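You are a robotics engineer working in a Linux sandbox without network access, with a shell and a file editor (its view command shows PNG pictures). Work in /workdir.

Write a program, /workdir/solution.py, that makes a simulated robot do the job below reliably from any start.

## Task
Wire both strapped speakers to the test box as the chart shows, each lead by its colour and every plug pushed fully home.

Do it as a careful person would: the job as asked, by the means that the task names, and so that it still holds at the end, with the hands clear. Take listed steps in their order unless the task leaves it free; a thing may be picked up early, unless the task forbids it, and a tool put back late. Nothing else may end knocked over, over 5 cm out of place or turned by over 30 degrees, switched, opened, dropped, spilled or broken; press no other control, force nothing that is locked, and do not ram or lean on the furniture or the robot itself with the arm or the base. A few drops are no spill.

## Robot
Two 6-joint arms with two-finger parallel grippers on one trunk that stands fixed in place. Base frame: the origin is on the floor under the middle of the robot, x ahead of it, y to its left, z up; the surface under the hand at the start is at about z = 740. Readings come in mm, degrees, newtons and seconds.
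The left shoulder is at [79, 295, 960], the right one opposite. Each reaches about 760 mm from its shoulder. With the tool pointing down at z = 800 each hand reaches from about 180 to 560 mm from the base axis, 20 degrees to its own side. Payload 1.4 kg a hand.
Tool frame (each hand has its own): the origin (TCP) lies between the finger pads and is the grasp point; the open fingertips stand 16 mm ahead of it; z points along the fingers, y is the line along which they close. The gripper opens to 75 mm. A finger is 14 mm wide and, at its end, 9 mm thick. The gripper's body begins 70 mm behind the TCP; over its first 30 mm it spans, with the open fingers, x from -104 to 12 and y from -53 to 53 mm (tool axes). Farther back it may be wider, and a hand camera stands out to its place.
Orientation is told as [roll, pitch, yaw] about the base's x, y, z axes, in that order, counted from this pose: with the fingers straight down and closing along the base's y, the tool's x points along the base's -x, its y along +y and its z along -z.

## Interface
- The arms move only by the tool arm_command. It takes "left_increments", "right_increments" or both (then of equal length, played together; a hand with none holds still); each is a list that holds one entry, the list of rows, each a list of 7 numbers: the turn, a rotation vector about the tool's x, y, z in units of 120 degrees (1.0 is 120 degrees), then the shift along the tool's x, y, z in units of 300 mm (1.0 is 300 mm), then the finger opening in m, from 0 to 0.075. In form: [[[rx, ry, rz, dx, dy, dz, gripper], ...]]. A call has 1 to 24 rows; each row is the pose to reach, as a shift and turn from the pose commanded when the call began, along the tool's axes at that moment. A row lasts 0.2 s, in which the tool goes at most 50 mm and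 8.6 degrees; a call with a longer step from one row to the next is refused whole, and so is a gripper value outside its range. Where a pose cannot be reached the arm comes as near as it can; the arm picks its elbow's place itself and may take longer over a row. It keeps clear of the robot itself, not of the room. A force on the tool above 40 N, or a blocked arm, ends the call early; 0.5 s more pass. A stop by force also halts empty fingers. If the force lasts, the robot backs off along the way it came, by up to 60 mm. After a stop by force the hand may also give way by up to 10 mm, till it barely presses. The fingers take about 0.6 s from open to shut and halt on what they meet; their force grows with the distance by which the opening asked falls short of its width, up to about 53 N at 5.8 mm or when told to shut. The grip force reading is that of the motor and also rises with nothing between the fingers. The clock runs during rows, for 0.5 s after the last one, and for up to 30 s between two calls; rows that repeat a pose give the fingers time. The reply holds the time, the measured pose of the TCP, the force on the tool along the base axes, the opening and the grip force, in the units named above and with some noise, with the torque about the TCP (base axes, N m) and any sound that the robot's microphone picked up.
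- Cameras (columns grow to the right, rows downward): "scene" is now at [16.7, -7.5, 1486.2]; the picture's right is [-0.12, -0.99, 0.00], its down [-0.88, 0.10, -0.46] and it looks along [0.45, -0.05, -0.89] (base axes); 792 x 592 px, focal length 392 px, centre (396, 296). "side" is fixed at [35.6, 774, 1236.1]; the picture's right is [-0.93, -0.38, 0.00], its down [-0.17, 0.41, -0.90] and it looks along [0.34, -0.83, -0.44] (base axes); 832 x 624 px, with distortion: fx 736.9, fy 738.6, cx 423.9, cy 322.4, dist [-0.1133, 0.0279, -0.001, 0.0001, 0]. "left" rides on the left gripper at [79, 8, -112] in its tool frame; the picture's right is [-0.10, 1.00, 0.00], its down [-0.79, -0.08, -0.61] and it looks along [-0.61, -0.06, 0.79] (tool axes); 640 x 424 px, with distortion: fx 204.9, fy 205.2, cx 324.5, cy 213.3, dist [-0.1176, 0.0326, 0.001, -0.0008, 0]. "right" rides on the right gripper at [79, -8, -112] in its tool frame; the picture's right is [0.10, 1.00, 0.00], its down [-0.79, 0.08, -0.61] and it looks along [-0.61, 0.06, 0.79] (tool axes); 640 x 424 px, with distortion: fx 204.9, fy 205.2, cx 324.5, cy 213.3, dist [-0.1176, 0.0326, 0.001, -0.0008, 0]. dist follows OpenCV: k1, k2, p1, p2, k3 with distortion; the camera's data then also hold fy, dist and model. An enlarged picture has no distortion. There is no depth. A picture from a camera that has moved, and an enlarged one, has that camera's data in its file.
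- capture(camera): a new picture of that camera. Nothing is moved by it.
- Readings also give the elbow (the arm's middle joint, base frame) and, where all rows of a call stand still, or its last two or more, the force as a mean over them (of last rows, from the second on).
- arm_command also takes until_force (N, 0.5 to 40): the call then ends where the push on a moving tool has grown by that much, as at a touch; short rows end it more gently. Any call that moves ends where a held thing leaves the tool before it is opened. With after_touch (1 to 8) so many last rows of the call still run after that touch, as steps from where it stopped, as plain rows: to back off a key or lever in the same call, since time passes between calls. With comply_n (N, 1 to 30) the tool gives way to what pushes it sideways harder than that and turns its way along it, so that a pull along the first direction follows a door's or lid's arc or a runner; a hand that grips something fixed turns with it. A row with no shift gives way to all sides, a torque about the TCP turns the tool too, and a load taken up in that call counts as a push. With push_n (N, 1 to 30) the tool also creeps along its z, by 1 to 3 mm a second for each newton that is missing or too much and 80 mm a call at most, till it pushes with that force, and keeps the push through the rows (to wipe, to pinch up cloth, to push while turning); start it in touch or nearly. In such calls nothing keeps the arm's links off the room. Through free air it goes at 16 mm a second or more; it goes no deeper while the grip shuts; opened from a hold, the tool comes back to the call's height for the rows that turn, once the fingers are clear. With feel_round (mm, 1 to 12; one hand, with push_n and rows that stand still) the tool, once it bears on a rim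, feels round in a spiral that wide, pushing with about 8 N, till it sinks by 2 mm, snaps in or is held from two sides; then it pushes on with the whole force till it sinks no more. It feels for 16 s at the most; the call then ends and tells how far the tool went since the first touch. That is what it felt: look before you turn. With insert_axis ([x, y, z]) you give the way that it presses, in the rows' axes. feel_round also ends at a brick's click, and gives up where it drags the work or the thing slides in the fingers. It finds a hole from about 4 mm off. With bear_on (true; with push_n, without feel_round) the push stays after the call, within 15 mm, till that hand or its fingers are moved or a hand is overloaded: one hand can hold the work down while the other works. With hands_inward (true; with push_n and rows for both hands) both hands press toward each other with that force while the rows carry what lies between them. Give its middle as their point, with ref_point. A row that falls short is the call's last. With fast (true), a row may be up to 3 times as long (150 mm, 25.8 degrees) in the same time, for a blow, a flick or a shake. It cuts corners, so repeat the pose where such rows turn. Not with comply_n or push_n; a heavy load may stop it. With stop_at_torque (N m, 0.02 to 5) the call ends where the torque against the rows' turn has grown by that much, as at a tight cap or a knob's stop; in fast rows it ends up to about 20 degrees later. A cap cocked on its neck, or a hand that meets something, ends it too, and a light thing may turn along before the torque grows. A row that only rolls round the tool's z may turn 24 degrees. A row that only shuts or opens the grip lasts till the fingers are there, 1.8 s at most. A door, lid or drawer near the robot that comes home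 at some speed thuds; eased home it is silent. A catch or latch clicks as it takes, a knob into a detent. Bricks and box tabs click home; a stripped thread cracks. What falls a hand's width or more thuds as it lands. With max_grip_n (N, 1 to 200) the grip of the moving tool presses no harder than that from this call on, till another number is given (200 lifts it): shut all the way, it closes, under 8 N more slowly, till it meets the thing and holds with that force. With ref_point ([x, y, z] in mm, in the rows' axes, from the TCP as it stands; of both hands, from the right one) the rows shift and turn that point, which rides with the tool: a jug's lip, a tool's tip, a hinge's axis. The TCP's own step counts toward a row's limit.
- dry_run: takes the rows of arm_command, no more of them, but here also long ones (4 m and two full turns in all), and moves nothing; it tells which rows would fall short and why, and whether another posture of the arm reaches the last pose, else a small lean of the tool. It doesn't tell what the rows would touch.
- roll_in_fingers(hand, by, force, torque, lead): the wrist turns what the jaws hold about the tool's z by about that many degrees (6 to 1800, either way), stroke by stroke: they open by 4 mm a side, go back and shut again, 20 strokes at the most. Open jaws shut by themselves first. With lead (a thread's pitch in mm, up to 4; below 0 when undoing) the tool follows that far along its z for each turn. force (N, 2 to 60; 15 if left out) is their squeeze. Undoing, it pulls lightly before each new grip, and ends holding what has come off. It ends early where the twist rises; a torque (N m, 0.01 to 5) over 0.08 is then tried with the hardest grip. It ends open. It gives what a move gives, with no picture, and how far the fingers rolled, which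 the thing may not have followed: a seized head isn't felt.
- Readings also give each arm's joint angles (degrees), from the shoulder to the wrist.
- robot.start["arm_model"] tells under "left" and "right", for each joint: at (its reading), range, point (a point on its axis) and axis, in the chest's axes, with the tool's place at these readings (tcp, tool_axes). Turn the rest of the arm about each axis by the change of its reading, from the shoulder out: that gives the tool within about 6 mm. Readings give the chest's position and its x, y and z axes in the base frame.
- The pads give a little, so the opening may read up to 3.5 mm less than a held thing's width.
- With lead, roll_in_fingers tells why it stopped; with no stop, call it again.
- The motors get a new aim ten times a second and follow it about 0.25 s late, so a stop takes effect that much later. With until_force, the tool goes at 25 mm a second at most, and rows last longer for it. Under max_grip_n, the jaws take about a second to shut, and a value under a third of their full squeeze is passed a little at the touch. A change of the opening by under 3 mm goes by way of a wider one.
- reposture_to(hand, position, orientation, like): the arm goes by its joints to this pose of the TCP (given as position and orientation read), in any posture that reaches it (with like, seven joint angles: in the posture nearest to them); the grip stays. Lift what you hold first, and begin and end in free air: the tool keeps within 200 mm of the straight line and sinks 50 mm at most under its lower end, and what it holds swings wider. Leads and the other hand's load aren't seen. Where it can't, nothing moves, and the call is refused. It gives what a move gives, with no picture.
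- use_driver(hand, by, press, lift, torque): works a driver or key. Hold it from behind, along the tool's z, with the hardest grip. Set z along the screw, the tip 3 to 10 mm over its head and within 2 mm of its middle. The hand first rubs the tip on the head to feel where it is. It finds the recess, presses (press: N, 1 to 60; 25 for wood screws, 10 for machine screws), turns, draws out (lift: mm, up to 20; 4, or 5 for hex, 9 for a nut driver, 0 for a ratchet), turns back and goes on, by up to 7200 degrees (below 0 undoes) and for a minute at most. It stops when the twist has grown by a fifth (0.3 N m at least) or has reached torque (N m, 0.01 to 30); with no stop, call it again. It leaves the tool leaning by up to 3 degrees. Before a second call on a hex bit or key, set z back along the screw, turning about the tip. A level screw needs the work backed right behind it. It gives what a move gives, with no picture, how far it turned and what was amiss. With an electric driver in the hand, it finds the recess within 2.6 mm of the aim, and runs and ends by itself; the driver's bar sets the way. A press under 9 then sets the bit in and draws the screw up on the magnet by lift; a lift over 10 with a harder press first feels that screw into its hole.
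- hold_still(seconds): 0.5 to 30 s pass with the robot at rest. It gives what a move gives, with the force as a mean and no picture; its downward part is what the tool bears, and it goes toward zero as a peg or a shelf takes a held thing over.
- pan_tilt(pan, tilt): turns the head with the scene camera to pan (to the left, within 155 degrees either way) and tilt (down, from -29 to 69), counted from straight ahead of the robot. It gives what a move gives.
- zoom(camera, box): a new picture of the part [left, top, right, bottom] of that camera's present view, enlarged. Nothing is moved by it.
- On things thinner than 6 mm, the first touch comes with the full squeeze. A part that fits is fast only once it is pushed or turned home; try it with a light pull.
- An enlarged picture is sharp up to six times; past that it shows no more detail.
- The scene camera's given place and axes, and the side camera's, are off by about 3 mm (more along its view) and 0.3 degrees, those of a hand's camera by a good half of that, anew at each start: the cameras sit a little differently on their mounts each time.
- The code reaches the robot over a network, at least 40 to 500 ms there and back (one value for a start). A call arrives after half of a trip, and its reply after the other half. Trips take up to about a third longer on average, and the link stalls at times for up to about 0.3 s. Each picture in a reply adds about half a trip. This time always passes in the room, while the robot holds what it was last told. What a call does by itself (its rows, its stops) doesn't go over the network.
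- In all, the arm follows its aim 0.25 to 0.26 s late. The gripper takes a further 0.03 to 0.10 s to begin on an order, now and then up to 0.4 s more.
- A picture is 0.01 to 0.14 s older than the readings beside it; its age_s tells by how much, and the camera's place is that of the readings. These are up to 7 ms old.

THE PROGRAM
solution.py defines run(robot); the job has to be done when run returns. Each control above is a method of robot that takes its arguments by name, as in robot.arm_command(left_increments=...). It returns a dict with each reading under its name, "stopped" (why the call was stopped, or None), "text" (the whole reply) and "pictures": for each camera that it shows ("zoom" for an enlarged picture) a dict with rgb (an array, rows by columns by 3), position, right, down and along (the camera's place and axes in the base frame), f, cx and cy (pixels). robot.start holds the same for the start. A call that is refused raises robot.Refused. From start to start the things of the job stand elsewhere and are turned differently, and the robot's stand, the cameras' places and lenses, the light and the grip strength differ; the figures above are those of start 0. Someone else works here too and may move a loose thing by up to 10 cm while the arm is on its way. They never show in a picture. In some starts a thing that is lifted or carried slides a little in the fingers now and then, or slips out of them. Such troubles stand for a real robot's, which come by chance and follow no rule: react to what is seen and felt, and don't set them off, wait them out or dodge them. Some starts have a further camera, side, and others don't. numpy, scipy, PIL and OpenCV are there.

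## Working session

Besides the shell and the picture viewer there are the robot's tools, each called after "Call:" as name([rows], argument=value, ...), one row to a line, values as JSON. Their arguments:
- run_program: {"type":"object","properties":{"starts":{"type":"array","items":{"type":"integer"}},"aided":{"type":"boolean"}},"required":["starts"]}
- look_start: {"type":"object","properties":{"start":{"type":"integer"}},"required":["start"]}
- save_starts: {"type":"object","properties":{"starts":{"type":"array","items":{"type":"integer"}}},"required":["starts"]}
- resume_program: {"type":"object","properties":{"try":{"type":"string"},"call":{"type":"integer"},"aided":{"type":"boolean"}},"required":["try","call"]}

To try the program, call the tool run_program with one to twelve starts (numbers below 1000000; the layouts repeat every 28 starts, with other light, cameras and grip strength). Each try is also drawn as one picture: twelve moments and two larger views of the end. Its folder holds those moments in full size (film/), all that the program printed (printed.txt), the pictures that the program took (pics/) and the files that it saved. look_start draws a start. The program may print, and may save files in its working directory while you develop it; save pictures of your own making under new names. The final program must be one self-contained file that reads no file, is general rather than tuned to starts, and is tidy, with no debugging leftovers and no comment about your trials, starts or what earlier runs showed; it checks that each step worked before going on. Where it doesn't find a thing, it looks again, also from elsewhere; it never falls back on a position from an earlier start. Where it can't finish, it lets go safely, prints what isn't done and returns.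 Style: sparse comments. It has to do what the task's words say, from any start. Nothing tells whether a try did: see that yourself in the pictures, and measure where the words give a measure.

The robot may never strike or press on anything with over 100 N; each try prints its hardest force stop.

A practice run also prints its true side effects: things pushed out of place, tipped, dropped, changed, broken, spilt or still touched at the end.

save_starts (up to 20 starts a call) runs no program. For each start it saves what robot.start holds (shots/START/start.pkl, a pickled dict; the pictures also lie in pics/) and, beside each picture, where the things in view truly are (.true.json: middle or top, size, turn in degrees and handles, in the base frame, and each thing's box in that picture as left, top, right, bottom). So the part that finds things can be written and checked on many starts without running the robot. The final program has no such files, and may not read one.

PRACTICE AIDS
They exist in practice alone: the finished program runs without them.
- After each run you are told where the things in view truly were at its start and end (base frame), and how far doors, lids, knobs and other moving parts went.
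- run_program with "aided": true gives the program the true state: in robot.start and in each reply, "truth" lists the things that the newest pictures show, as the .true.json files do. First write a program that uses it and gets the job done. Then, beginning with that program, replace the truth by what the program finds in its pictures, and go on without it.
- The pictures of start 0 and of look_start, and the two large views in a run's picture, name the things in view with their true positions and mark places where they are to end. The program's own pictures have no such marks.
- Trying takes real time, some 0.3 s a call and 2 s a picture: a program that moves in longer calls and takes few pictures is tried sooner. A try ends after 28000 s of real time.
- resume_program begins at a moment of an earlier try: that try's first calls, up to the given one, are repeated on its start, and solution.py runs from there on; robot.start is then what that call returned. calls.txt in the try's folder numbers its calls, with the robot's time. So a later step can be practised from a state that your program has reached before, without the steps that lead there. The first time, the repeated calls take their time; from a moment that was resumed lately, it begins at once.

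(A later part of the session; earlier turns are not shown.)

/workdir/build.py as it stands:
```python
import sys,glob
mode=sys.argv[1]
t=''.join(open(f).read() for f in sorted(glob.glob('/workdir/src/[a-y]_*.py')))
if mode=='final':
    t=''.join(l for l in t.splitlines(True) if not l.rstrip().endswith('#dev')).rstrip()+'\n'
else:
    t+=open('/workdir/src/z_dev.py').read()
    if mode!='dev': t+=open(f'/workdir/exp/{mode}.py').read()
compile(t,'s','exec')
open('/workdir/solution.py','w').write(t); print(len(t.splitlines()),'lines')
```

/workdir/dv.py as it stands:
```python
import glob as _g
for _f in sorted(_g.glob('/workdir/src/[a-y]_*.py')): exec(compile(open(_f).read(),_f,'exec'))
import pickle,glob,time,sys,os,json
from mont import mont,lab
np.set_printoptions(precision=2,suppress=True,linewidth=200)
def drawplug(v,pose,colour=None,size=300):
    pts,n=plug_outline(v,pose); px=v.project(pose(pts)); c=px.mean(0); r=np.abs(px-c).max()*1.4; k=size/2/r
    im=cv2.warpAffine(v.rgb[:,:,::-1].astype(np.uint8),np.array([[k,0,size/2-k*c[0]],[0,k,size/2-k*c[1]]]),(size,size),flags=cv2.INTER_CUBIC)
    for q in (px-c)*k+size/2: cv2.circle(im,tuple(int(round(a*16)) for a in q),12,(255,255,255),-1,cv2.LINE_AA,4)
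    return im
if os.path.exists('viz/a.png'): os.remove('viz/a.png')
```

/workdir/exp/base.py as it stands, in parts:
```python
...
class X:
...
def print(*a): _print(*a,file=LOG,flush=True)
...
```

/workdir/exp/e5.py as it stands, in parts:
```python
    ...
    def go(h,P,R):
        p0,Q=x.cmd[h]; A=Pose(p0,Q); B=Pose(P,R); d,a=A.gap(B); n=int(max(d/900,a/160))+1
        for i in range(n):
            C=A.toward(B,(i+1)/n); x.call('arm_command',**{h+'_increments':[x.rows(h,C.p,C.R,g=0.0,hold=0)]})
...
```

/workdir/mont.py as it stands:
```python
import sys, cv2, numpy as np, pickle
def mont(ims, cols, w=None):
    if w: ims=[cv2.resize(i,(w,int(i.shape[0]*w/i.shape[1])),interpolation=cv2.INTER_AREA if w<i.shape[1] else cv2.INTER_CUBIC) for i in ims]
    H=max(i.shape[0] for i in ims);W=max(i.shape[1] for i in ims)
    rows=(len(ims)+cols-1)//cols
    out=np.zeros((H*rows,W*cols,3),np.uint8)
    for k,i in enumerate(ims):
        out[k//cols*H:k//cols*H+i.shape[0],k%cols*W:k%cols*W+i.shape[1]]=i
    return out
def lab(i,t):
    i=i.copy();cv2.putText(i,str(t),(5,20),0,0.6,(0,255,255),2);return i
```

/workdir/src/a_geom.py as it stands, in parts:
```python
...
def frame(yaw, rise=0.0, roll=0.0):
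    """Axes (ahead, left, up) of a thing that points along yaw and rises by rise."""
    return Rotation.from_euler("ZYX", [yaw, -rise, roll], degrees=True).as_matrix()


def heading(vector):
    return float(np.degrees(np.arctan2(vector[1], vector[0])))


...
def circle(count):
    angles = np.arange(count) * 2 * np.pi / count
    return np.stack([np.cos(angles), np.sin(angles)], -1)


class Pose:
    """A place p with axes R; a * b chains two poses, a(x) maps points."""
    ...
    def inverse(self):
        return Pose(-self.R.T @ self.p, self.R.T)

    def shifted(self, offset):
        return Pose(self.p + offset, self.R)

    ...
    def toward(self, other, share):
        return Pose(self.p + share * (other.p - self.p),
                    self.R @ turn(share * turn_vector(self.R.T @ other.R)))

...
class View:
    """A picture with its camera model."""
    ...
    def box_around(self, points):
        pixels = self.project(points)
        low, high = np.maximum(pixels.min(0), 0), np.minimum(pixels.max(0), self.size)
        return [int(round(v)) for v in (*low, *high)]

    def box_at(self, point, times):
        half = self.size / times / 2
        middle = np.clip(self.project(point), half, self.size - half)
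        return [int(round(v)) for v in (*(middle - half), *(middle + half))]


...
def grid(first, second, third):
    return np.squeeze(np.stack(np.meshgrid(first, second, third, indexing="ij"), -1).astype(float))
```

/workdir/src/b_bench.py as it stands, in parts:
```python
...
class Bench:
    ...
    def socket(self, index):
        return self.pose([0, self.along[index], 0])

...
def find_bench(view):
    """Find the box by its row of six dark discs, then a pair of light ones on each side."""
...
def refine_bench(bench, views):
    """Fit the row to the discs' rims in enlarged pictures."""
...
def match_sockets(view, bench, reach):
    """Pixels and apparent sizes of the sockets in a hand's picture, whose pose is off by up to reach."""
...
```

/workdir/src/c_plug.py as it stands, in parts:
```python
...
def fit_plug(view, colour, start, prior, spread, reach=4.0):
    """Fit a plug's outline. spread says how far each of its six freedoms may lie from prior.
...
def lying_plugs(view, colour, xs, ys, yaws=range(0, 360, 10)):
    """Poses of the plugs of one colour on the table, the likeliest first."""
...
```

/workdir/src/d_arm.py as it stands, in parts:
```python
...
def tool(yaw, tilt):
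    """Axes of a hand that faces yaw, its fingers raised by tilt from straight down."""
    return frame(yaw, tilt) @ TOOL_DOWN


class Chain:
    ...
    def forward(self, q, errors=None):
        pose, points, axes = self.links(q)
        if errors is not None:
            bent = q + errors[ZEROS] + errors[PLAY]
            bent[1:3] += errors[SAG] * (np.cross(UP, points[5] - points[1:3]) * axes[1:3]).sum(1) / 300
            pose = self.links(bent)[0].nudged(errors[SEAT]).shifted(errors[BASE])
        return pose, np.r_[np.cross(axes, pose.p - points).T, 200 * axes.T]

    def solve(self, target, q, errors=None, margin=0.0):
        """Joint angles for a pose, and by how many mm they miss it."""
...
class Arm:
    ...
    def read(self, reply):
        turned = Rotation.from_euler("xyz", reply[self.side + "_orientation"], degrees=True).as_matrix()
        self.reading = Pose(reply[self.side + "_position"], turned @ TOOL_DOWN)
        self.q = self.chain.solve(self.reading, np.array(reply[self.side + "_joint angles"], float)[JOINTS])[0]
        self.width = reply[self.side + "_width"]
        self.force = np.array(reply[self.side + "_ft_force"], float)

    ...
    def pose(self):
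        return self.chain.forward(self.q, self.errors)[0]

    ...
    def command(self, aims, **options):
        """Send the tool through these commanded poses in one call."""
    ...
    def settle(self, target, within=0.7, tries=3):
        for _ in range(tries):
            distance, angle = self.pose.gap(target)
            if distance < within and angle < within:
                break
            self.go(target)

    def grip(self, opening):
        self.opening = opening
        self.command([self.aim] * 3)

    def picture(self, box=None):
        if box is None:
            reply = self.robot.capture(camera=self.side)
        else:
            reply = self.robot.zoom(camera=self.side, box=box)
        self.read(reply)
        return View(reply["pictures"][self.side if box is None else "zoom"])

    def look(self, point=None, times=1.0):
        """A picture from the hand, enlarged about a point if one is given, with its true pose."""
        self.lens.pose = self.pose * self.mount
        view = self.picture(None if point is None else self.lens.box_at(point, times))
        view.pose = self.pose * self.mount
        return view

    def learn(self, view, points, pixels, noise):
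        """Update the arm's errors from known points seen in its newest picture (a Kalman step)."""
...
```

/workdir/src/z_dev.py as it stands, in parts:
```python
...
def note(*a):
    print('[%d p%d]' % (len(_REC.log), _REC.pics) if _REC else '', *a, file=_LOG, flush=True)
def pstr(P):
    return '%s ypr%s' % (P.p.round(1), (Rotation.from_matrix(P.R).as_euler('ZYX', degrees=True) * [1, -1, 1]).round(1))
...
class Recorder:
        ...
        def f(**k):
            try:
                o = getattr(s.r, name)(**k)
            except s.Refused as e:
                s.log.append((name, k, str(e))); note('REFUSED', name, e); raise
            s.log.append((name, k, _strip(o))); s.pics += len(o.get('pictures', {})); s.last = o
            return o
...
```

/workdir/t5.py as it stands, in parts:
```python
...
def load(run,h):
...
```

```bash
cd /workdir && cat > exp/x1.py <<'EOF'
TILT=38
def grip_pose(tilt=TILT): return Pose([-10*tilt/35, 0, 10.5], tool(0, tilt))
def scene(robot, box=None):
    return View(robot.capture(camera='scene')['pictures']['scene'] if box is None else robot.zoom(camera='scene', box=box)['pictures']['zoom'])
def side(robot,p,k=6):
    if 'side' in robot.start['pictures']: robot.zoom(camera='side',box=View(robot.start['pictures']['side']).box_at(p,k))
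def park(a): a.go(Pose([250, a.sign*450, 1020], tool(0,0)), pace=40)
def sight(a,b,reach=30):
    v=a.look(); m=match_sockets(v,b,reach)
    note('sockets',[i for i,_,_ in m])
    if m: a.learn(v,np.array([b.socket(i) for i,_,_ in m]),np.array([p for _,p,_ in m]),0.35)
def setup(robot):
    A={s:Arm(robot,s) for s in ('left','right')}
    for a in A.values(): park(a)
    robot.pan_tilt(pan=0,tilt=60)
    s=scene(robot); allv=scene(robot,s.box_around([[150,430,740],[150,-430,740],[700,0,800]]))
    b=find_bench(allv)
    b=refine_bench(b,[scene(robot,s.box_at(b.pose([0,y,0]),2000/s.f[0])) for y in (0,250,-270)])
    note('bench',pstr(b.pose),b.along)
    return A,s,allv,b
def calibrate(a,b):
    a.opening=0.
    for x,y,z,yaw,tilt in ((-130,170,110,0,30),(-120,60,60,-50,30),(-70,90,50,0,40),(-70,230,50,-10,40)):
        a.go(b.pose*Pose([x,a.sign*y,z],tool(a.sign*yaw,tilt))); sight(a,b)
def pick(a,colour,plug):
    a.opening=34.
    g=plug*grip_pose()
    a.go(Pose(np.r_[a.pose.p[:2],850],a.pose.R), g.shifted([0,0,85]), g.shifted([0,0,45]))
    for hz,times,r in ((20,2.5,20.),(0,4,8.)):
        v=a.look(plug.p,times); y=heading(plug.R[:,0])
        c=lying_plugs(v,colour,np.arange(-r-10,r+10)+plug.p[0],np.arange(-r-10,r+10)+plug.p[1],np.arange(y-20,y+21,10))
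        p=c[0][1] if c else plug
        q,sh=fit_plug(v,colour,p,p,[8,8,5,3,3,15],2.5); note('plug',pstr(q),sh,c and c[0][0])
        plug=Pose(q.p,frame(heading(q.R[:,0]))); g=plug*grip_pose()
        if hz: a.go(g.shifted([0,0,hz]))
    a.settle(g.shifted([0,0,14]),1.0)
    a.go(g,pace=10); a.settle(g,1.0,1)
    a.look(plug.p,5)
    a.grip(0.); a.go(g.shifted([0,0,20]),g.shifted([0,0,75]))
def held(a,colour,guess):
    v=a.look((a.pose*guess).p,5); p=a.pose*guess
    q,sh=fit_plug(v,colour,p,a.pose*grip_pose().inverse(),[5,3,5,1,8,1],3)
    note('held',pstr((a.pose*grip_pose().inverse()).inverse()*q),round(sh,2))
    return a.pose.inverse()*q
def plug_in(robot,a,b,colour,idx,pin):
    H=grip_pose().inverse()
    def at(s): return Pose(b.socket(idx),b.pose.R)*Pose([-14-pin-s,0,0])*H.inverse()
    a.go(at(40).shifted([0,0,40]),at(40)); sight(a,b,20); H=held(a,colour,H)
    a.go(at(22)); a.settle(at(22)); sight(a,b,10); a.look(b.socket(idx),5)
    a.settle(at(22)); a.go(at(6),pace=8); sight(a,b,10); a.settle(at(6),0.4); a.look(b.socket(idx),5); side(robot,b.socket(idx))
    note('want',pstr(at(0)))
    for s in (2,-2,-6,-10,-14,-18,-22):
        try: a.go(Pose(a.pose.p+b.pose.R[:,0]*4,at(0).R).toward(Pose(np.r_[a.pose.p[0]+4,at(0).p[1:]],at(0).R),1),pace=4)
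        except Blocked as e: note(e); break
        note('depth %.1f'%(a.pose.p[0]-at(0).p[0]),'err',(a.pose.p-at(0).p)[1:])
    a.look(b.socket(idx),5); side(robot,b.socket(idx)); H2=held(a,colour,H)
    ax=a.aim.R.T@b.pose.R[:,0]
    o=a.command([a.aim]*3,push_n=20,feel_round=6,insert_axis=[float(x) for x in ax]); a.aim=a.reading
    note('depth %.1f'%(a.pose.p[0]-at(0).p[0]),'err',(a.pose.p-at(0).p)[1:])
    a.look(b.socket(idx),5); side(robot,b.socket(idx)); H2=held(a,colour,H)
    a.grip(26.); P=a.pose
    a.go(P.shifted([-15,0,25]),P.shifted([-40,0,70])); a.look(b.socket(idx),4); side(robot,b.socket(idx))
def experiment(robot):
    A,s,allv,b=setup(robot)
    for sd,colour,idx,pin in (('left','blue',2,14),('right','yellow',9,10)):
        a=A[sd]
        c=lying_plugs(allv,colour,np.arange(150,b.pose.p[0]),np.arange(-450.,450))
        p=min((p for _,p in c),key=lambda p:p.p[0]); p=fit_plug(allv,colour,p,p,[3,3,.1,.1,.1,15],2.5)[0]; note(colour,pstr(p))
        calibrate(a,b); pick(a,colour,p); plug_in(robot,a,b,colour,idx,pin); a.go(a.pose.shifted([0,0,80])); park(a)
        scene(robot,s.box_at(b.socket(idx),6))
EOF
python build.py x1
```

```text
735 lines
```

Call:
run_program(starts=[0])

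```text
start 0: the program ran to its end; ended at 15 s after 10 calls; force stops 0; side effects: none; picture: runs/009_start0/film.png
truly, at the start (base frame, mm): green audio lead middle [266.0, -272.0, 743.0]; green audio plug middle [247.0, -99.0, 747.0], turned -56.0 degrees; green audio plug middle [291.0, -100.0, 747.0], turned -56.0 degrees; blue audio lead middle [297.0, 210.0, 744.0]; blue audio plug middle [386.0, 65.0, 747.0], turned -49.0 degrees; blue audio plug middle [427.0, 89.0, 747.0], turned 110.0 degrees; red power lead middle [336.0, 157.0, 744.0]; red power plug middle [248.0, 9.0, 747.0], turned -59.0 degrees; red power plug middle [291.0, -7.0, 747.0], turned 173.0 degrees; yellow power lead middle [435.0, -183.0, 743.0]; yellow power plug middle [393.0, -16.0, 747.0], turned 111.0 degrees; yellow power plug middle [437.0, -11.0, 747.0], turned 142.0 degrees
truly, at the end (base frame, mm): green audio lead middle [266.0, -272.0, 743.0]; green audio plug middle [247.0, -99.0, 747.0], turned -56.0 degrees; green audio plug middle [291.0, -100.0, 747.0], turned -56.0 degrees; blue audio lead middle [297.0, 210.0, 744.0]; blue audio plug middle [386.0, 65.0, 747.0], turned -49.0 degrees; blue audio plug middle [427.0, 89.0, 747.0], turned 110.0 degrees; red power lead middle [336.0, 157.0, 744.0]; red power plug middle [248.0, 9.0, 747.0], turned -59.0 degrees; red power plug middle [291.0, -7.0, 747.0], turned 173.0 degrees; yellow power lead middle [435.0, -183.0, 743.0]; yellow power plug middle [393.0, -16.0, 747.0], turned 111.0 degrees; yellow power plug middle [437.0, -11.0, 747.0], turned 142.0 degrees
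CRASH 0, in picture
    self.read(reply)
    ~~~~~~~~~^^^^^^^
  File "solution.py", line 526, in read
    turned = Rotation.from_euler("xyz", reply[self.side + "_orientation"], degrees=True).as_matrix()
                                        ~~~~~^^^^^^^^^^^^^^^^^^^^^^^^^^^^
KeyError: 'left_orientation'
```

```bash
cd /workdir && python - <<'EOF'
s=open('src/d_arm.py').read()
s=s.replace('''        if box is None:
            reply = self.robot.capture(camera=self.side)
        else:
            reply = self.robot.zoom(camera=self.side, box=box)
        self.read(reply)
        return View(reply["pictures"][self.side if box is None else "zoom"])
''','''        if box is None:
            return View(self.robot.capture(camera=self.side)["pictures"][self.side])
        return View(self.robot.zoom(camera=self.side, box=box)["pictures"]["zoom"])
''')
open('src/d_arm.py','w').write(s)
EOF
python build.py x1
```

```text
732 lines
```

Call:
run_program(starts=[0])

```text
start 0: the program ran to its end; ended at 194 s after 128 calls; force stops 0; side effects: none; picture: runs/010_start0/film.png
truly, at the start (base frame, mm): green audio lead middle [266.0, -272.0, 743.0]; green audio plug middle [247.0, -99.0, 747.0], turned -56.0 degrees; green audio plug middle [291.0, -100.0, 747.0], turned -56.0 degrees; blue audio lead middle [297.0, 210.0, 744.0]; blue audio plug middle [386.0, 65.0, 747.0], turned -49.0 degrees; blue audio plug middle [427.0, 89.0, 747.0], turned 110.0 degrees; red power lead middle [336.0, 157.0, 744.0]; red power plug middle [248.0, 9.0, 747.0], turned -59.0 degrees; red power plug middle [291.0, -7.0, 747.0], turned 173.0 degrees; yellow power lead middle [435.0, -183.0, 743.0]; yellow power plug middle [393.0, -16.0, 747.0],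 turned 111.0 degrees; yellow power plug middle [437.0, -11.0, 747.0], turned 142.0 degrees
truly, at the end (base frame, mm): green audio lead middle [266.0, -272.0, 743.0]; green audio plug middle [247.0, -99.0, 747.0], turned -56.0 degrees; green audio plug middle [291.0, -100.0, 747.0], turned -56.0 degrees; blue audio lead middle [314.0, 206.0, 748.0]; blue audio plug middle [477.0, 164.0, 784.0], turned -168.0 degrees; blue audio plug middle [427.0, 89.0, 747.0], turned 117.0 degrees; red power lead middle [336.0, 158.0, 744.0]; red power plug middle [249.0, 12.0, 747.0], turned -21.0 degrees; red power plug middle [291.0, -7.0, 747.0], turned 75.0 degrees; yellow power lead middle [422.0, -239.0, 743.0]; yellow power plug middle [465.0, -256.0, 751.0], turned 4.0 degrees; yellow power plug middle [437.0, -12.0, 747.0], turned 96.0 degrees
```

```bash
cd /workdir && cut -c1-330 $(ls -d runs/* | tail -1)/log.txt | head -75
```

```text
[1 p0]   mv l [ 249.4  452.2 1019. ] ypr[-0.1 -0.8  0.4] lag [-0.32  0.44 -0.7   0.5  -0.27 -0.42] F [-6.6 -3.9 -5.7] w 75.2   
[2 p0]   mv r [ 250.6 -453.3 1018.7] ypr[-0.  -0.  -0.4] lag [ 0.    0.69 -0.88 -0.09  0.11 -0.2 ] F [-3.4  3.  -1.7] w 74.9   
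[8 p5] bench [501.5  50.5 785. ] ypr[-0.1 -0.   0. ] [ 298.12  242.03  120.     75.     30.    -30.    -75.   -120.   -249.56 -309.47]
[8 p5] blue [384.8  73.1 747. ] ypr[-48.4  -0.    0. ]
[9 p5]   mv l [369.8 222.1 891.8] ypr[-0.2 29.2  0.3] lag [ 0.46  0.5   0.76 -0.89  0.55  0.64] F [-0.9  2.2  2.8] w 0.1   
[10 p6] sockets [np.int64(4), np.int64(3), np.int64(2), np.int64(1)]
[10 p6] learn 4 cost 1.0 step 0.7 0.11 [-0.2  0.4  0.3  0.2  0.4 -0.7 -0.   0.   0.   0.   0.  -0.  -0.   0.5  0.2  0.   0.   0.   0.5  2.2 -0.7  0.1  0. ]
[11 p6]   mv l [383.8 108.5 845.8] ypr[-50.2  30.5   0.3] lag [ 0.28  0.82 -0.66 -0.36 -0.67 -0.62] F [-5.   3.9  0.4] w 0.1   
[12 p7] sockets [np.int64(4), np.int64(2), np.int64(3)]
[12 p7] learn 3 cost 3.5 step 3.2 0.1 [-0.4  0.3  0.4  0.3  0.3 -1.  -0.1  0.   0.   0.   0.2 -0.   1.7 -0.  -1.1  0.   0.   0.   3.8  3.2 -0.1  0.1  0. ]
[13 p7]   mv l [433.2 140.2 834.9] ypr[-0.1 40.3  0.2] lag [ 0.24  0.71 -0.71 -0.26  0.21  0.54] F [-5.7  5.4  1.2] w 0.1   
[14 p8] sockets [np.int64(9), np.int64(2), np.int64(8), np.int64(5), np.int64(3), np.int64(4), np.int64(6), np.int64(0), np.int64(1)]
[14 p8] learn 9 cost 2.2 step 1.3 0.16 [-0.3  0.3  0.5  0.3 -0.  -1.2 -0.  -0.  -0.  -0.  -0.1 -0.1  1.5  0.3 -0.9  0.1  0.   0.   4.9  4.9  0.  -0.   0.1]
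[15 p8]   mv l [428.1 280.3 834. ] ypr[-10.2  39.8  -0.1] lag [-0.32 -0.5   0.11  0.68 -0.38 -0.43] F [ 4.3 -2.  -2. ] w 0.1   
[16 p9] sockets [np.int64(4), np.int64(3), np.int64(2), np.int64(0), np.int64(1)]
[16 p9] learn 5 cost 2.6 step 2.4 0.11 [-0.2 -0.   0.7  0.7 -0.2 -0.9  0.1 -0.  -0.  -0.  -0.2  0.   1.1  0.5 -0.9  0.1  0.   0.   8.2  4.5  1.2  0.   0.1]
[17 p9]   mv l [374.4  81.8 799.8] ypr[-48.4  37.4  -0.2] lag [ 0.08  0.75  0.57 -0.67 -0.59 -0.59] F [-0.2  1.1  3.6] w 34.2   
[18 p10] plug [387.1  66.9 744.8] ypr[-49.2  -1.2  -0.5] 1.0 0.90169024
[19 p10]   mv l [379.2  75.2 773. ] ypr[-49.3  37.8  -0.2] lag [ 0.32  0.53 -0.81 -0.59 -0.4  -0.44] F [-2.9  2.4  4.1] w 34.2   
[20 p11] plug [387.2  68.2 746.3] ypr[-48.6  -2.   -0.9] 0.7904761904761904 0.8504051
[21 p11]   mv l [377.8  79.4 767.8] ypr[-48.3  37.6  -0. ] lag [-0.13  0.77  0.21 -0.12  0.36  0.41] F [-3.7  1.5  4.1] w 34.2   
[22 p11]   mv l [378.   75.9 769.4] ypr[-48.9  37.8  -0.2] lag [ 0.16 -1.11 -0.94  0.54 -0.27 -0.28] F [ 1.9  0.8 -5.1] w 34.2   
[23 p11]   mv l [383.5  75.6 773.3] ypr[-48.4  38.6   0.1] lag [-0.07 -0.97 -0.69 -0.08  0.56  0.39] F [-0.5 -0.1 -3.4] w 34.2   
[24 p11]   mv l [378.4  77.1 756.4] ypr[-48.9  38.    0.4] lag [ 0.14  1.1   0.3  -0.09  0.28 -0.44] F [ 2.1 -1.8  4. ] w 34.2   
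[25 p11]   mv l [379.9  76.2 756.3] ypr[-48.5  37.7  -0. ] lag [-0.37  0.98 -0.61  0.26 -0.63  0.35] F [-7.1  5.1  5.1] w 34.2   
[27 p12]   mv l [380.7  76.9 756.6] ypr[-48.4  37.7  -0. ] lag [-0.21  1.01 -0.55  0.15 -0.6   0.39] F [-4.8  2.5  2.4] w 12.6   
[28 p12]   mv l [378.8  75.9 832.4] ypr[-48.7  37.9  -0.2] lag [ 0.22 -0.76 -0.87  0.33 -0.41 -0.42] F [ 5.1 -1.4 -5.6] w 12.6   
[29 p12]   mv l [420.9 172.1 793.4] ypr[ 0.1 37.9  0. ] lag [-0.21  0.87  0.32 -0.14  0.49  0.43] F [ 0.5 -0.8  2.8] w 12.6   
[30 p13] sockets [np.int64(8), np.int64(7), np.int64(6), np.int64(5), np.int64(2), np.int64(4), np.int64(0), np.int64(1)]
[30 p13] learn 8 cost 2.7 step 2.2 0.13 [-0.1 -0.   0.6  0.7 -0.2 -1.   0.1 -0.  -0.  -0.  -0.1 -0.1  1.3  0.4 -1.   0.1  0.   0.   8.   4.7  0.7  0.   0.1]
[31 p14] held [-0.6  0.1  0.1] ypr[-0.2 -4.4  0.6] 0.69
[32 p14]   mv l [439.4 171.4 791.4] ypr[ 0.4 41.7 -0.5] lag [-0.21  0.45 -0.66 -0.95  0.65 -0.35] F [-7.3  0.6  2. ] w 12.6   
[33 p14]   mv l [438.3 170.5 792.4] ypr[ 0.5 42.  -0.5] lag [ 0.1  -1.14  0.65 -1.01  0.48  0.37] F [ 5.7 -2.3 -3.9] w 12.6   
[34 p14]   mv l [442.8 169.3 796.7] ypr[ 0.9 42.8 -1.6] lag [-0.12 -0.94 -0.87 -0.47  0.08 -0.28] F [-2.1 -1.6 -5.1] w 12.6   
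[35 p14]   mv l [441.4 169.1 794.5] ypr[ 1.  42.2 -1.1] lag [ 0.22  0.74 -0.45  0.27  0.57  0.19] F [-0.4  0.1  1.8] w 12.6   
[36 p15] sockets [np.int64(7), np.int64(4), np.int64(5), np.int64(6), np.int64(3), np.int64(0), np.int64(1)]
[36 p15] learn 7 cost 2.9 step 2.6 0.12 [-0.2 -0.1  0.6  0.7 -0.2 -1.   0.   0.  -0.  -0.  -0.  -0.   1.4  0.4 -0.9  0.1  0.   0.   7.8  4.5  0.6  0.   0.1]
[38 p16]   mv l [438.6 170.6 792.5] ypr[ 0.3 42.1 -0.8] lag [ 0.28 -1.07  0.41 -0.18 -0.2  -0.23] F [ 4.  -2.6 -0.8] w 12.6   
[39 p16]   mv l [440.8 172.  794.8] ypr[ 1.  42.3 -0.7] lag [ 0.12 -1.02 -0.84  0.44  0.26  0.38] F [-0.5  0.8 -4.9] w 12.6   
[40 p16]   mv l [442.4 168.4 795.9] ypr[ 0.8 42.8 -1.4] lag [ 0.24 -0.28 -0.62  0.06 -0.21 -0.44] F [-0.8  1.   0. ] w 12.6   
[41 p16]   mv l [455.5 170.2 791.9] ypr[ 0.3 41.9 -0.8] lag [-0.26  0.56 -0.85  0.66 -0.08 -0.25] F [-7.1  2.5  1.8] w 12.6   
[42 p17] sockets [np.int64(7), np.int64(6), np.int64(0), np.int64(1), np.int64(5), np.int64(3), np.int64(4)]
[42 p17] learn 7 cost 3.0 step 2.2 0.15 [-0.1 -0.1  0.6  0.7 -0.1 -1.   0.1 -0.  -0.   0.  -0.1 -0.   1.4  0.4 -0.9  0.1  0.   0.   7.9  4.7  0.5 -0.   0.1]
[43 p17]   mv l [457.9 170.  794.7] ypr[ 1.1 42.3 -1. ] lag [-0.28 -1.14 -0.47  0.44  0.44  0.24] F [-0.1 -1.  -4.6] w 12.6   
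[44 p17]   mv l [455.1 170.4 793. ] ypr[ 0.6 42.3 -1. ] lag [-0.03 -1.19  0.36  0.01 -0.13 -0.39] F [ 7.6 -4.3 -4.4] w 12.6   
[45 p17]   mv l [456.3 171.1 795. ] ypr[ 1.1 42.3 -0.7] lag [-0.23 -1.09 -0.81  0.31  0.11  0.15] F [-3.5  2.3 -2.6] w 12.6   
[47 p19] want [462.6 170.5 794.6] ypr[-179.3  -42.3 -179.2]
[48 p19]   mv l [460.2 170.9 792.3] ypr[ 0.6 41.8 -0.8] lag [-0.12  0.51 -0.54  0.05 -0.14 -0.41] F [-6.2  1.9  1.7] w 12.6   
[48 p19] depth -2.4 err [ 0.43 -2.33]
[49 p19]   mv l [464.1 171.7 793.1] ypr[ 0.6 42.2 -0.5] lag [-0.21  0.71 -0.83  0.04  0.39 -0.39] F [-5.4  0.9  1.4] w 12.6   
[49 p19] depth 1.5 err [ 1.19 -1.47]
[50 p19]   mv l [466.3 171.1 792. ] ypr[ 0.2 41.8 -0.7] lag [-0.2   0.7  -0.96  0.5  -0.12 -0.18] F [-5.1  1.8  1.8] w 12.6   
[50 p19] depth 3.7 err [ 0.58 -2.64]
[51 p19]   mv l [466.4 171.5 791.1] ypr[ 0.5 41.3 -0.6] lag [-0.27  0.77 -1.09 -0.13  0.77  0.46] F [-5.   0.2  2.3] w 12.6   
[51 p19] depth 3.7 err [ 0.97 -3.49]
[52 p19]   mv l [466.4 170.5 791.5] ypr[ 0.2 41.1 -0.3] lag [-0.05 -1.16 -0.84 -1.94  0.9  -0.27] F [-2.3  1.  -3.3] w 12.6   
[52 p19] depth 3.7 err [ 0.   -3.07]
[53 p19]   mv l [466.6 172.1 791.2] ypr[ 0.2 41.8 -0.5] lag [-0.26 -1.25  0.21 -1.75  1.05 -0.25] F [ 3.1 -3.  -4.7] w 12.6   
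[53 p19] depth 4.0 err [ 1.57 -3.43]
[54 p19]   mv l [466.5 171.5 792.2] ypr[ 0.1 41.6 -0.3] lag [-0.   -1.2  -1.2   0.09  1.05  0.65] F [-1.   0.5 -3.1] w 12.6   
[54 p19] depth 3.9 err [ 0.99 -2.42]
[57 p22] held [-0.8  0.1  0.1] ypr[-0.2 -5.   0.5] 0.71
[58 p22]   mv l [473.9 171.5 800.7] ypr[-2.3 31.7  3.5] lag [  0.79  -4.5   12.83 -20.86   2.21   1.05] F [-14.5  -2.4   5.7] w 12.6  {'push_n': 20, 'feel_round': 6, 'insert_axis': [-0.7017637467477434, -0.03648930668023067, 0.7114746476499116]} the left tool went since the first touch: [-2.1, -0.3, 4.3]
[58 p22] depth 11.3 err [1.05 6.1 ]
[61 p25] held [-0.2  0.1  0.3] ypr[ 0.2 -1.5  0.3] 0.78
[62 p25]   mv l [473.4 167.3 800.6] ypr[-2.1 31.4  1.9] lag [ 0.04  0.01  0.03  0.14  1.53 -0.09] F [-13.5  -0.8   4.1] w 26.0   
[63 p25]   mv l [475.  171.5 886.4] ypr[ 2.3 43.6 -1.7] lag [ 2.25  0.2  -2.5  15.39 -0.39  1.58] F [ 7.8 -2.3 -1.4] w 26.3   
[66 p27]   mv l [452.  179.6 966.1] ypr[ 2.4 43.9 -2. ] lag [ 2.09  4.5  -8.68 16.46 -0.39  1.51] F [ 6.2 -1.5 -1.2] w 26.3   
[67 p27]   mv l [214.1 425.  996.5] ypr[  0.7   2.1 -10.6] lag [  6.31   7.33 -18.22   4.95  10.05   6.04] F [-0.5 -3.1 -1.5] w 26.3   
[68 p28] yellow [393.2 -11.1 747. ] ypr[97.7  0.  -0. ]
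[69 p28]   mv r [ 371.2 -119.   894.7] ypr[-0.1 29.9 -0.2] lag [ 0.18  0.74 -0.63 -0.85  0.31  0.3 ] F [-4.9 -5.4 -0.1] w 0.0   
[70 p29] sockets [np.int64(9), np.int64(8), np.int64(7), np.int64(6)]
[70 p29] learn 4 cost 3.1 step 2.6 0.13 [-0.2  0.2  0.2 -0.3 -1.4  2.3 -0.   0.   0.  -0.  -0.   0.   0.3 -0.   0.2 -0.   0.   0.  -0.7 -0.1 -1.2  0.   0. ]
[71 p29]   mv r [381.5  -8.7 844.5] ypr[50.2 30.  -0. ] lag [ 0.25  0.8  -0.77  0.09 -0.41 -0.3 ] F [-7.1 -6.7 -0.3] w 0.0   
[72 p30] sockets [np.int64(7), np.int64(6), np.int64(5)]
```

```bash
cd /workdir && cat > pics.py <<'EOF'
# pics.py RUN|- "indices (1-based, as p in log)" cols w
from mont import *
import glob,os
if os.path.exists("viz/a.png"): os.remove("viz/a.png")
run=sys.argv[1]
run=sorted(glob.glob('runs/*'))[-1] if run=='-' else glob.glob('runs/'+run+'*')[0]
F=[f for f in sorted(glob.glob(run+'/pics/*.png'),key=lambda f:int(os.path.basename(f).split('_')[0])) if not os.path.basename(f).startswith('000')]
sel=eval(sys.argv[2]); cols=int(sys.argv[3]); w=int(sys.argv[4])
cv2.imwrite('viz/a.png',mont([lab(cv2.imread(F[i-1 if i>0 else i]),f'p{i}') for i in sel],cols,w))
EOF
python pics.py - "[13,14,16,18,19,20,21,23,24,26,27,28]" 4 420;  cut -c1-230 $(ls -d runs/* | tail -1)/log.txt | sed 's/np.int64//g' | tail -n +76 | grep -v learn | tail -42
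```

```text
[87 p35]   mv r [393.3 -16.4 756.3] ypr[96.3 38.7  0.4] lag [ 0.02  1.61 -0.21 -1.12  0.2   0.05] F [-4.6 -2.3  4.9] w 12.5   
[88 p35]   mv r [393.8 -17.1 828.9] ypr[97.3 38.  -0.4] lag [ 0.34 -1.06 -0.7   0.64  0.43 -0.14] F [-0.3 -0.3 -4.6] w 12.4   
[89 p35]   mv r [ 421.3 -259.7  791.7] ypr[-0.4 37.1 -0.1] lag [-0.33  0.75  0.4  -0.91  0.29  0.17] F [0.9 1.  4. ] w 12.4   
[90 p36] sockets [(9), (7), (5), (6), (8)]
[91 p37] held [-2.7 -0.4 -2. ] ypr[ 0.3 -1.2  0.1] 0.76
[92 p37]   mv r [ 448.  -259.6  796.7] ypr[-0.2 39.3 -0.5] lag [-0.26  0.66 -0.73 -0.58  0.29 -0.34] F [-3.3 -0.1  4. ] w 12.4   
[93 p37]   mv r [ 441.1 -257.6  794.4] ypr[-0.4 38.3 -0.1] lag [ 0.1  -0.84  0.21  0.25 -0.51  0.16] F [ 7.3  0.7 -4.8] w 12.4   
[94 p37]   mv r [ 446.3 -259.2  796.7] ypr[-0.2 39.2 -0.1] lag [-0.11  0.83 -1.09 -0.24 -0.24 -0.25] F [-4.9 -0.1  2. ] w 12.4   
[95 p37]   mv r [ 448.1 -257.6  798.3] ypr[-0.4 39.2 -0. ] lag [ 0.21  0.37 -0.71  0.29  0.5   0.3 ] F [-3.4 -1.4  0. ] w 12.4   
[96 p38] sockets [(8), (6), (7), (4), (5)]
[98 p39]   mv r [ 443.1 -258.   795.1] ypr[-0.1 38.6 -0.2] lag [ 0.17 -0.94  0.4  -0.43 -0.46 -0.5 ] F [ 6.3  2.2 -4.9] w 12.4   
[99 p39]   mv r [ 449.1 -259.6  798.5] ypr[-0.4 39.4 -0.3] lag [-0.15 -0.8  -0.48 -0.63  0.06 -0.48] F [-3.8 -0.3 -2.4] w 12.4   
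[100 p39]   mv r [ 443.4 -257.1  795.9] ypr[-0.1 39.  -0.1] lag [ 0.05 -0.76  0.13 -0.23 -0.46 -0.2 ] F [ 5.8  0.1 -2.9] w 12.4   
[101 p39]   mv r [ 462.2 -258.2  796.2] ypr[-0.1 38.8 -0.1] lag [-0.27  0.75 -0.69  0.31 -0.27 -0.37] F [-5.1  0.6 -0.4] w 12.4   
[102 p40] sockets [(8), (5), (6), (7)]
[103 p40]   mv r [ 458.8 -259.2  794.7] ypr[-0.4 38.7 -0.2] lag [-0.28 -0.92  0.19 -0.43  0.43  0.4 ] F [ 4.9  1.  -3.4] w 12.4   
[104 p40]   mv r [ 463.1 -257.8  797.9] ypr[ 0.  38.9 -0.1] lag [-0.01 -0.47 -0.47  0.02 -0.25 -0.3 ] F [ 1.7  1.1 -2.8] w 12.4   
[105 p40]   mv r [ 461.  -259.1  796.5] ypr[-0.5 38.8 -0.2] lag [-0.21 -0.64  0.75 -0.9   0.35  0.32] F [ 5.3  0.9 -1.8] w 12.4   
[107 p42] want [ 468.7 -258.5  797.3] ypr[ 179.7  -39.2 -179.8]
[108 p42]   mv r [ 468.1 -258.4  797.8] ypr[-0.1 39.6 -0.2] lag [-0.25  0.65 -0.52 -0.46 -0.41 -0.3 ] F [-5.2 -0.1  1.7] w 12.4   
[108 p42] depth -0.6 err [0.1  0.45]
[109 p42]   mv r [ 468.4 -258.7  794.8] ypr[-0.5 38.4  0.1] lag [-0.18  0.92 -1.16  0.19 -0.04  0.39] F [-5.3  1.3  1.9] w 12.4   
[109 p42] depth -0.3 err [-0.18 -2.5 ]
[110 p42]   mv r [ 468.3 -257.3  795.2] ypr[ 0.3 38.2 -0.5] lag [ 0.04  0.95 -1.26 -1.43  0.52 -0.29] F [-5.6 -0.3  2.9] w 12.4   
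[110 p42] depth -0.4 err [ 1.26 -2.15]
[111 p42]   mv r [ 469.  -259.4  795.2] ypr[-0.1 38.1 -0.4] lag [-0.21  0.73 -1.14 -2.49  0.62  0.66] F [-7.1 -1.1  4. ] w 12.4   
[111 p42] depth 0.3 err [-0.89 -2.13]
[112 p42]   mv r [ 468.8 -257.4  795.4] ypr[ 0.  38.2 -0.3] lag [ 0.11  0.89 -1.28 -3.37  0.7   0.69] F [-4.  -1.6  4.9] w 12.4   
[112 p42] depth 0.0 err [ 1.07 -1.93]
[113 p42]   mv r [ 469.1 -259.3  795.1] ypr[-0.2 38.2 -0.3] lag [-0.21  0.91 -1.35 -4.2   0.83  0.78] F [-10.5  -0.5   4.1] w 12.4   
[113 p42] depth 0.4 err [-0.79 -2.23]
[114 p42]   mv r [ 469.1 -257.3  795.4] ypr[ 0.  38.2 -0.4] lag [ 0.03  0.97 -1.42 -5.12  0.76  0.75] F [-8.3 -2.1  4.7] w 12.4   
[114 p42] depth 0.3 err [ 1.27 -1.95]
[117 p45] held [-2.9 -0.3 -2. ] ypr[ 0.9 -0.5 -0. ] 0.77
[118 p45]   mv r [ 463.3 -264.5  796.6] ypr[ 2.5 27.5 -3.1] lag [  0.62  -1.97   9.2  -23.51   0.53   2.79] F [-15.7   0.7   3.5] w 12.4  {'push_n': 20, 'feel_round': 6, 'insert_axis': [-0.7098133611054767, 0.011623174617103684, 0
[118 p45] depth -5.4 err [-5.93 -0.72]
[121 p48] held [-2.9 -0.4 -2.1] ypr[ 0.1 -0.6 -0.3] 0.75
[122 p48]   mv r [ 462.4 -260.2  796.4] ypr[ 2.4 27.4 -2.3] lag [-0.33  0.06 -0.11  0.03  0.6  -0.38] F [-15.6   2.9   3.3] w 26.2   
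[123 p48]   mv r [ 474.3 -263.2  888.5] ypr[ 1.8 43.2 -4.2] lag [ 0.24  0.21 -1.91 17.81 -2.9   0.79] F [ 5.4 -0.5 -1.6] w 26.5   
[126 p50]   mv r [ 443.5 -262.2  965.6] ypr[ 2.3 43.5 -4.4] lag [-0.73  5.72 -9.39 18.84 -3.43  0.46] F [ 4.4 -0.9 -1.6] w 26.5   
[127 p50]   mv r [ 212.9 -420.7 1022.9] ypr[-1.5  8.2  5. ] lag [  5.09  15.09 -23.23   4.84   9.5    3.95] F [ 0.1  2.7 -2.7] w 26.5   
[128 p51] END real 223 cpu 16 sim None
```

View /workdir/viz/a.png

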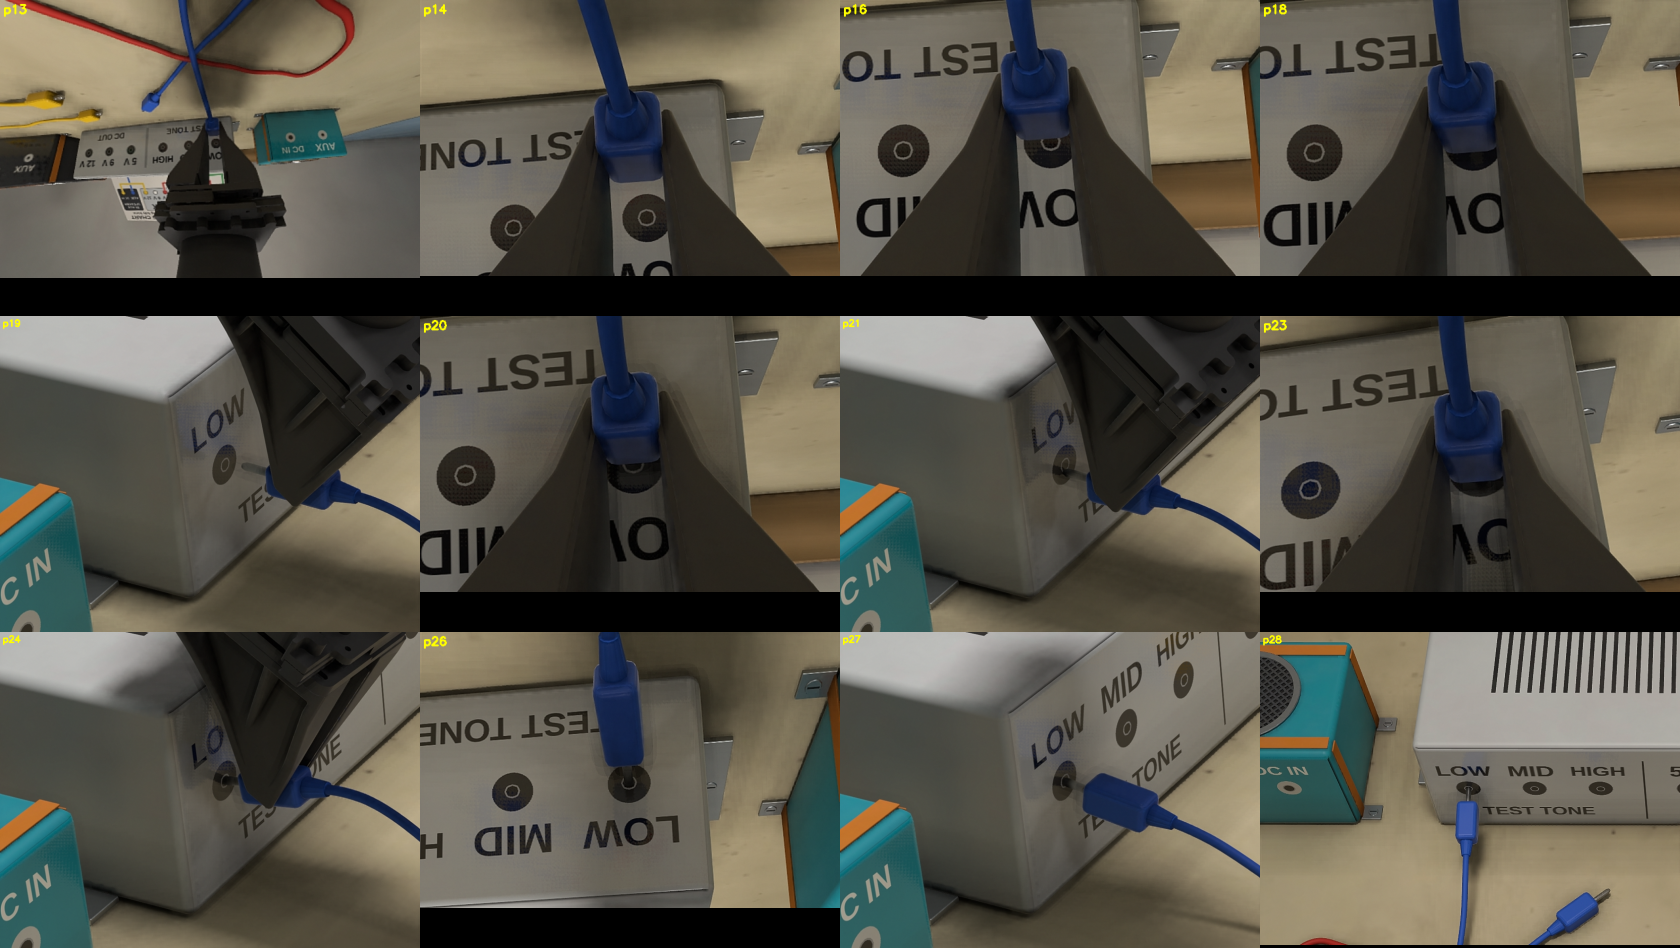

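```bash
cd /workdir && cat > t9.py <<'EOF'
exec(open('dv.py').read())
import matplotlib; matplotlib.use('Agg'); import matplotlib.pyplot as plt
st,log,moves=pickle.load(open('runs/010_start0/rec.pkl','rb'))
fig,ax=plt.subplots(2,6,figsize=(20,7))
for sd,lim,c in (('left',58,'b'),('right',118,'r')):
    M=[m for m in moves if m[1]==sd and m[0]<lim]
    lag=np.array([m[3] for m in M]); q=np.array([m[2] for m in M])
    tau=np.array([m[6].T@np.r_[m[4]/1000,np.array(m[5])/200] for m in M])
    dq=np.diff(q,axis=0,prepend=q[:1])
    for j in range(6):
        ax[0,j].plot(lag[:,j],-tau[:,j],c+'.'); ax[0,j].grid(True); k=np.polyfit(lag[:,j],-tau[:,j],1); print(sd,j,'kp Nm/rad %.1f'%(k[0]*57.3),'off %.2f'%k[1],'res deg %.2f'%(np.std(-tau[:,j]-np.polyval(k,lag[:,j]))/k[0]))
        ax[1,j].plot(np.sign(dq[:,j])*np.sqrt(abs(dq[:,j])),lag[:,j],c+'.'); ax[1,j].set_xlim(-3,3); ax[1,j].set_ylim(-1.5,1.5); ax[1,j].grid(True)
plt.tight_layout(); plt.savefig('viz/a.png',dpi=80)
EOF
python t9.py
```

```text
Traceback (most recent call last):
  File "/workdir/t9.py", line 2, in <module>
    import matplotlib; matplotlib.use('Agg'); import matplotlib.pyplot as plt
    ^^^^^^^^^^^^^^^^^
ModuleNotFoundError: No module named 'matplotlib'
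```

View /workdir/viz/a.png

```text
The path /workdir/viz/a.png does not exist. Please provide a valid path.
```

```bash
cd /workdir && cat >> mont.py <<'EOF'
def plot(series,title='',size=(330,300),xl=None,yl=None,line=False):
    W,H=size; im=np.full((H,W,3),255,np.uint8); X=np.concatenate([s[0] for s in series]); Y=np.concatenate([s[1] for s in series])
    xl=xl or (X.min()-1e-6,X.max()+1e-6); yl=yl or (Y.min()-1e-6,Y.max()+1e-6)
    f=lambda x,y:(int(10+(x-xl[0])/(xl[1]-xl[0])*(W-20)),int(H-10-(y-yl[0])/(yl[1]-yl[0])*(H-40)))
    cv2.line(im,f(xl[0],0),f(xl[1],0),(180,)*3); cv2.line(im,f(0,yl[0]),f(0,yl[1]),(180,)*3); cv2.rectangle(im,f(xl[0],yl[0]),f(xl[1],yl[1]),(200,)*3)
    for (x,y),c in zip(series,[(200,0,0),(0,0,220),(0,150,0),(0,150,200),(160,0,160),(0,0,0)]*9):
        P=[f(a,b) for a,b in zip(x,y)]
        for p in P: cv2.circle(im,p,2,c,-1)
        if line: cv2.polylines(im,[np.array(P)],False,c)
    cv2.putText(im,'%s x%.2g..%.2g y%.2g..%.2g'%(title,*xl,*yl),(5,18),0,0.42,(0,0,0)); return im
EOF
sed -i 's/from mont import mont,lab/from mont import mont,lab,plot/' dv.py
cat > t9.py <<'EOF'
exec(open('dv.py').read())
st,log,moves=pickle.load(open('runs/010_start0/rec.pkl','rb'))
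A=[[] for _ in range(6)];B=[[] for _ in range(6)]
for sd,lim in (('left',58),('right',118)):
    M=[m for m in moves if m[1]==sd and m[0]<lim]
    lag=np.array([m[3] for m in M]); q=np.array([m[2] for m in M])
    tau=np.array([m[6].T@np.r_[m[4]/1000,np.array(m[5])/200] for m in M])
    dq=np.diff(q,axis=0,prepend=q[:1])
    for j in range(6):
        A[j].append((lag[:,j],-tau[:,j])); k=np.polyfit(lag[:,j],-tau[:,j],1); print(sd,j,'kp Nm/rad %.1f'%(k[0]*57.3),'off %.2f'%k[1],'res deg %.2f'%(np.std(-tau[:,j]-np.polyval(k,lag[:,j]))/k[0]))
        B[j].append((np.sign(dq[:,j])*np.sqrt(abs(dq[:,j])),lag[:,j]))
cv2.imwrite('viz/a.png',mont([plot(a,f'j{j} tau/lag') for j,a in enumerate(A)]+[plot(b,f'j{j} lag/sqrt dq',xl=(-3,3),yl=(-1.5,1.5)) for j,b in enumerate(B)],6))
EOF
python t9.py
```

```text
left 0 kp Nm/rad 67.9 off 0.00 res deg 0.31
left 1 kp Nm/rad 47.3 off -0.34 res deg 0.78
left 2 kp Nm/rad 108.9 off 0.02 res deg 0.48
left 3 kp Nm/rad -5.5 off -0.41 res deg -7.69
left 4 kp Nm/rad 10.4 off 0.00 res deg 1.13
left 5 kp Nm/rad 8.9 off -0.01 res deg 0.63
right 0 kp Nm/rad 67.9 off -0.02 res deg 0.26
right 1 kp Nm/rad 32.2 off -0.13 res deg 1.28
right 2 kp Nm/rad 113.3 off 0.26 res deg 0.53
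right 3 kp Nm/rad 8.5 off -0.25 res deg 6.41
right 4 kp Nm/rad -6.0 off 0.06 res deg -1.99
right 5 kp Nm/rad 15.6 off -0.01 res deg 0.44
```

View /workdir/viz/a.png

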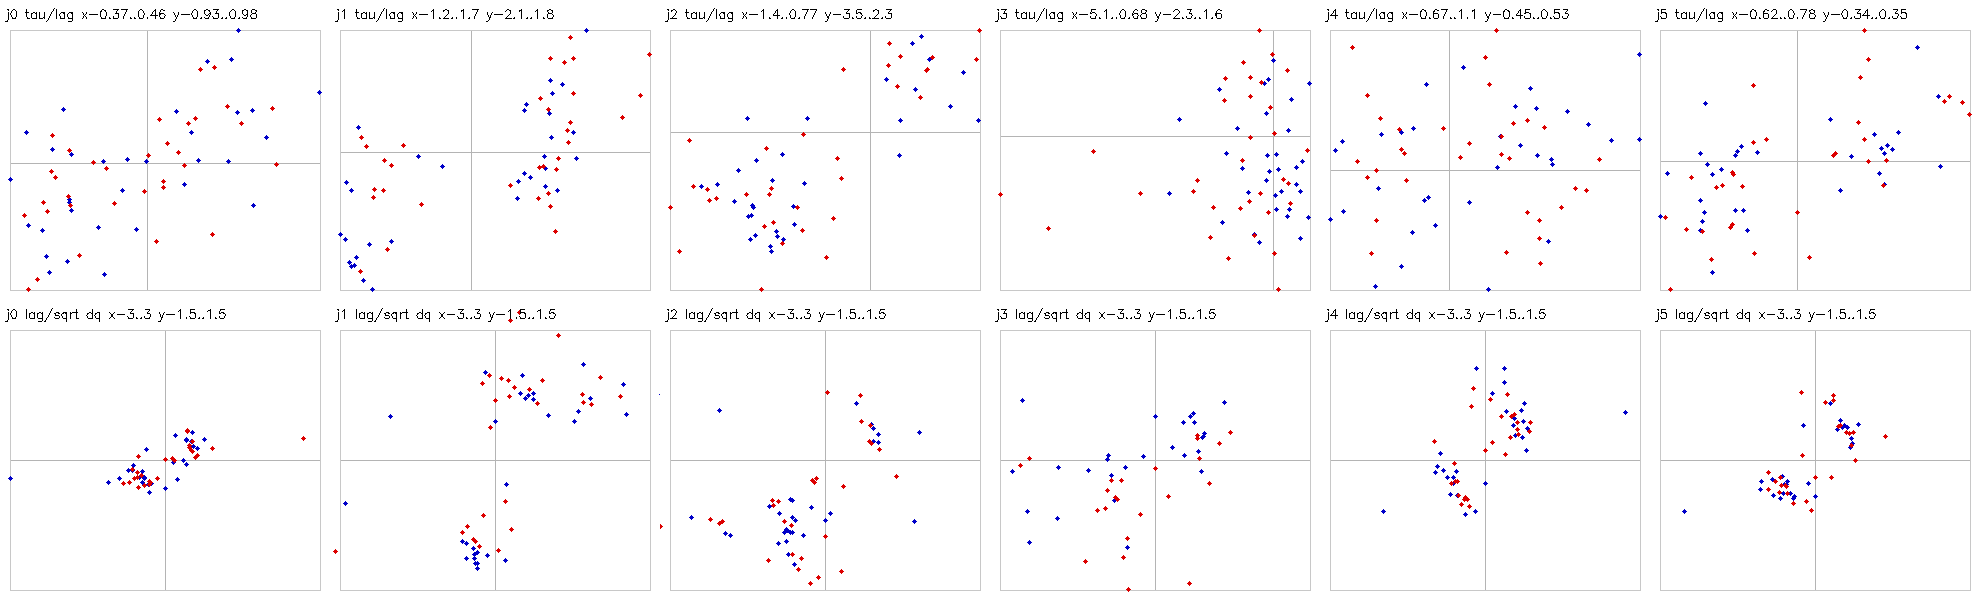

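```bash
cd /workdir && cat > exp/x2.py <<'EOF'
def experiment(robot):
    for sd in ('left','right'):
        a=Arm(robot,sd); a.opening=0.
        a.go(Pose([400,a.sign*150,900],tool(0,38)))
        c=a.chain.solve(a.aim,a.q)[0]
        def step(d,n=1,hold=0):
            nonlocal c
            q0=a.q; aims=[a.chain.forward(c+d*(k+1)/n)[0] for k in range(n)]; c=c+d
            o=a.command(aims+aims[-1:]*hold); note('S',sd[0],'%.2f'%abs(d[0]),n,hold,'dq',a.q-q0,'lag',c-a.q)
        s=np.array([1,1,-1,-1,1,1.])
        step(-3*s,6); step(5*s,10); step(0*s); step(0*s,1,15)
        for d in (.1,.1,.1,.2,.2,.5,.5): step(d*s)
        step(0*s)
        for d in (.5,.5): step(d*s,5)
        for k in range(9): step(-.3*s)
        step(1.5*s); step(-1.5*s); step(1.5*s,6); step(-1.5*s,6); step(2.5*s,2); step(-2.5*s,2); step(2.5*s,8); step(-2.5*s,8)
        a.go(Pose([250,a.sign*400,1020],tool(0,0)))
EOF
python build.py x2
```

```text
679 lines
```

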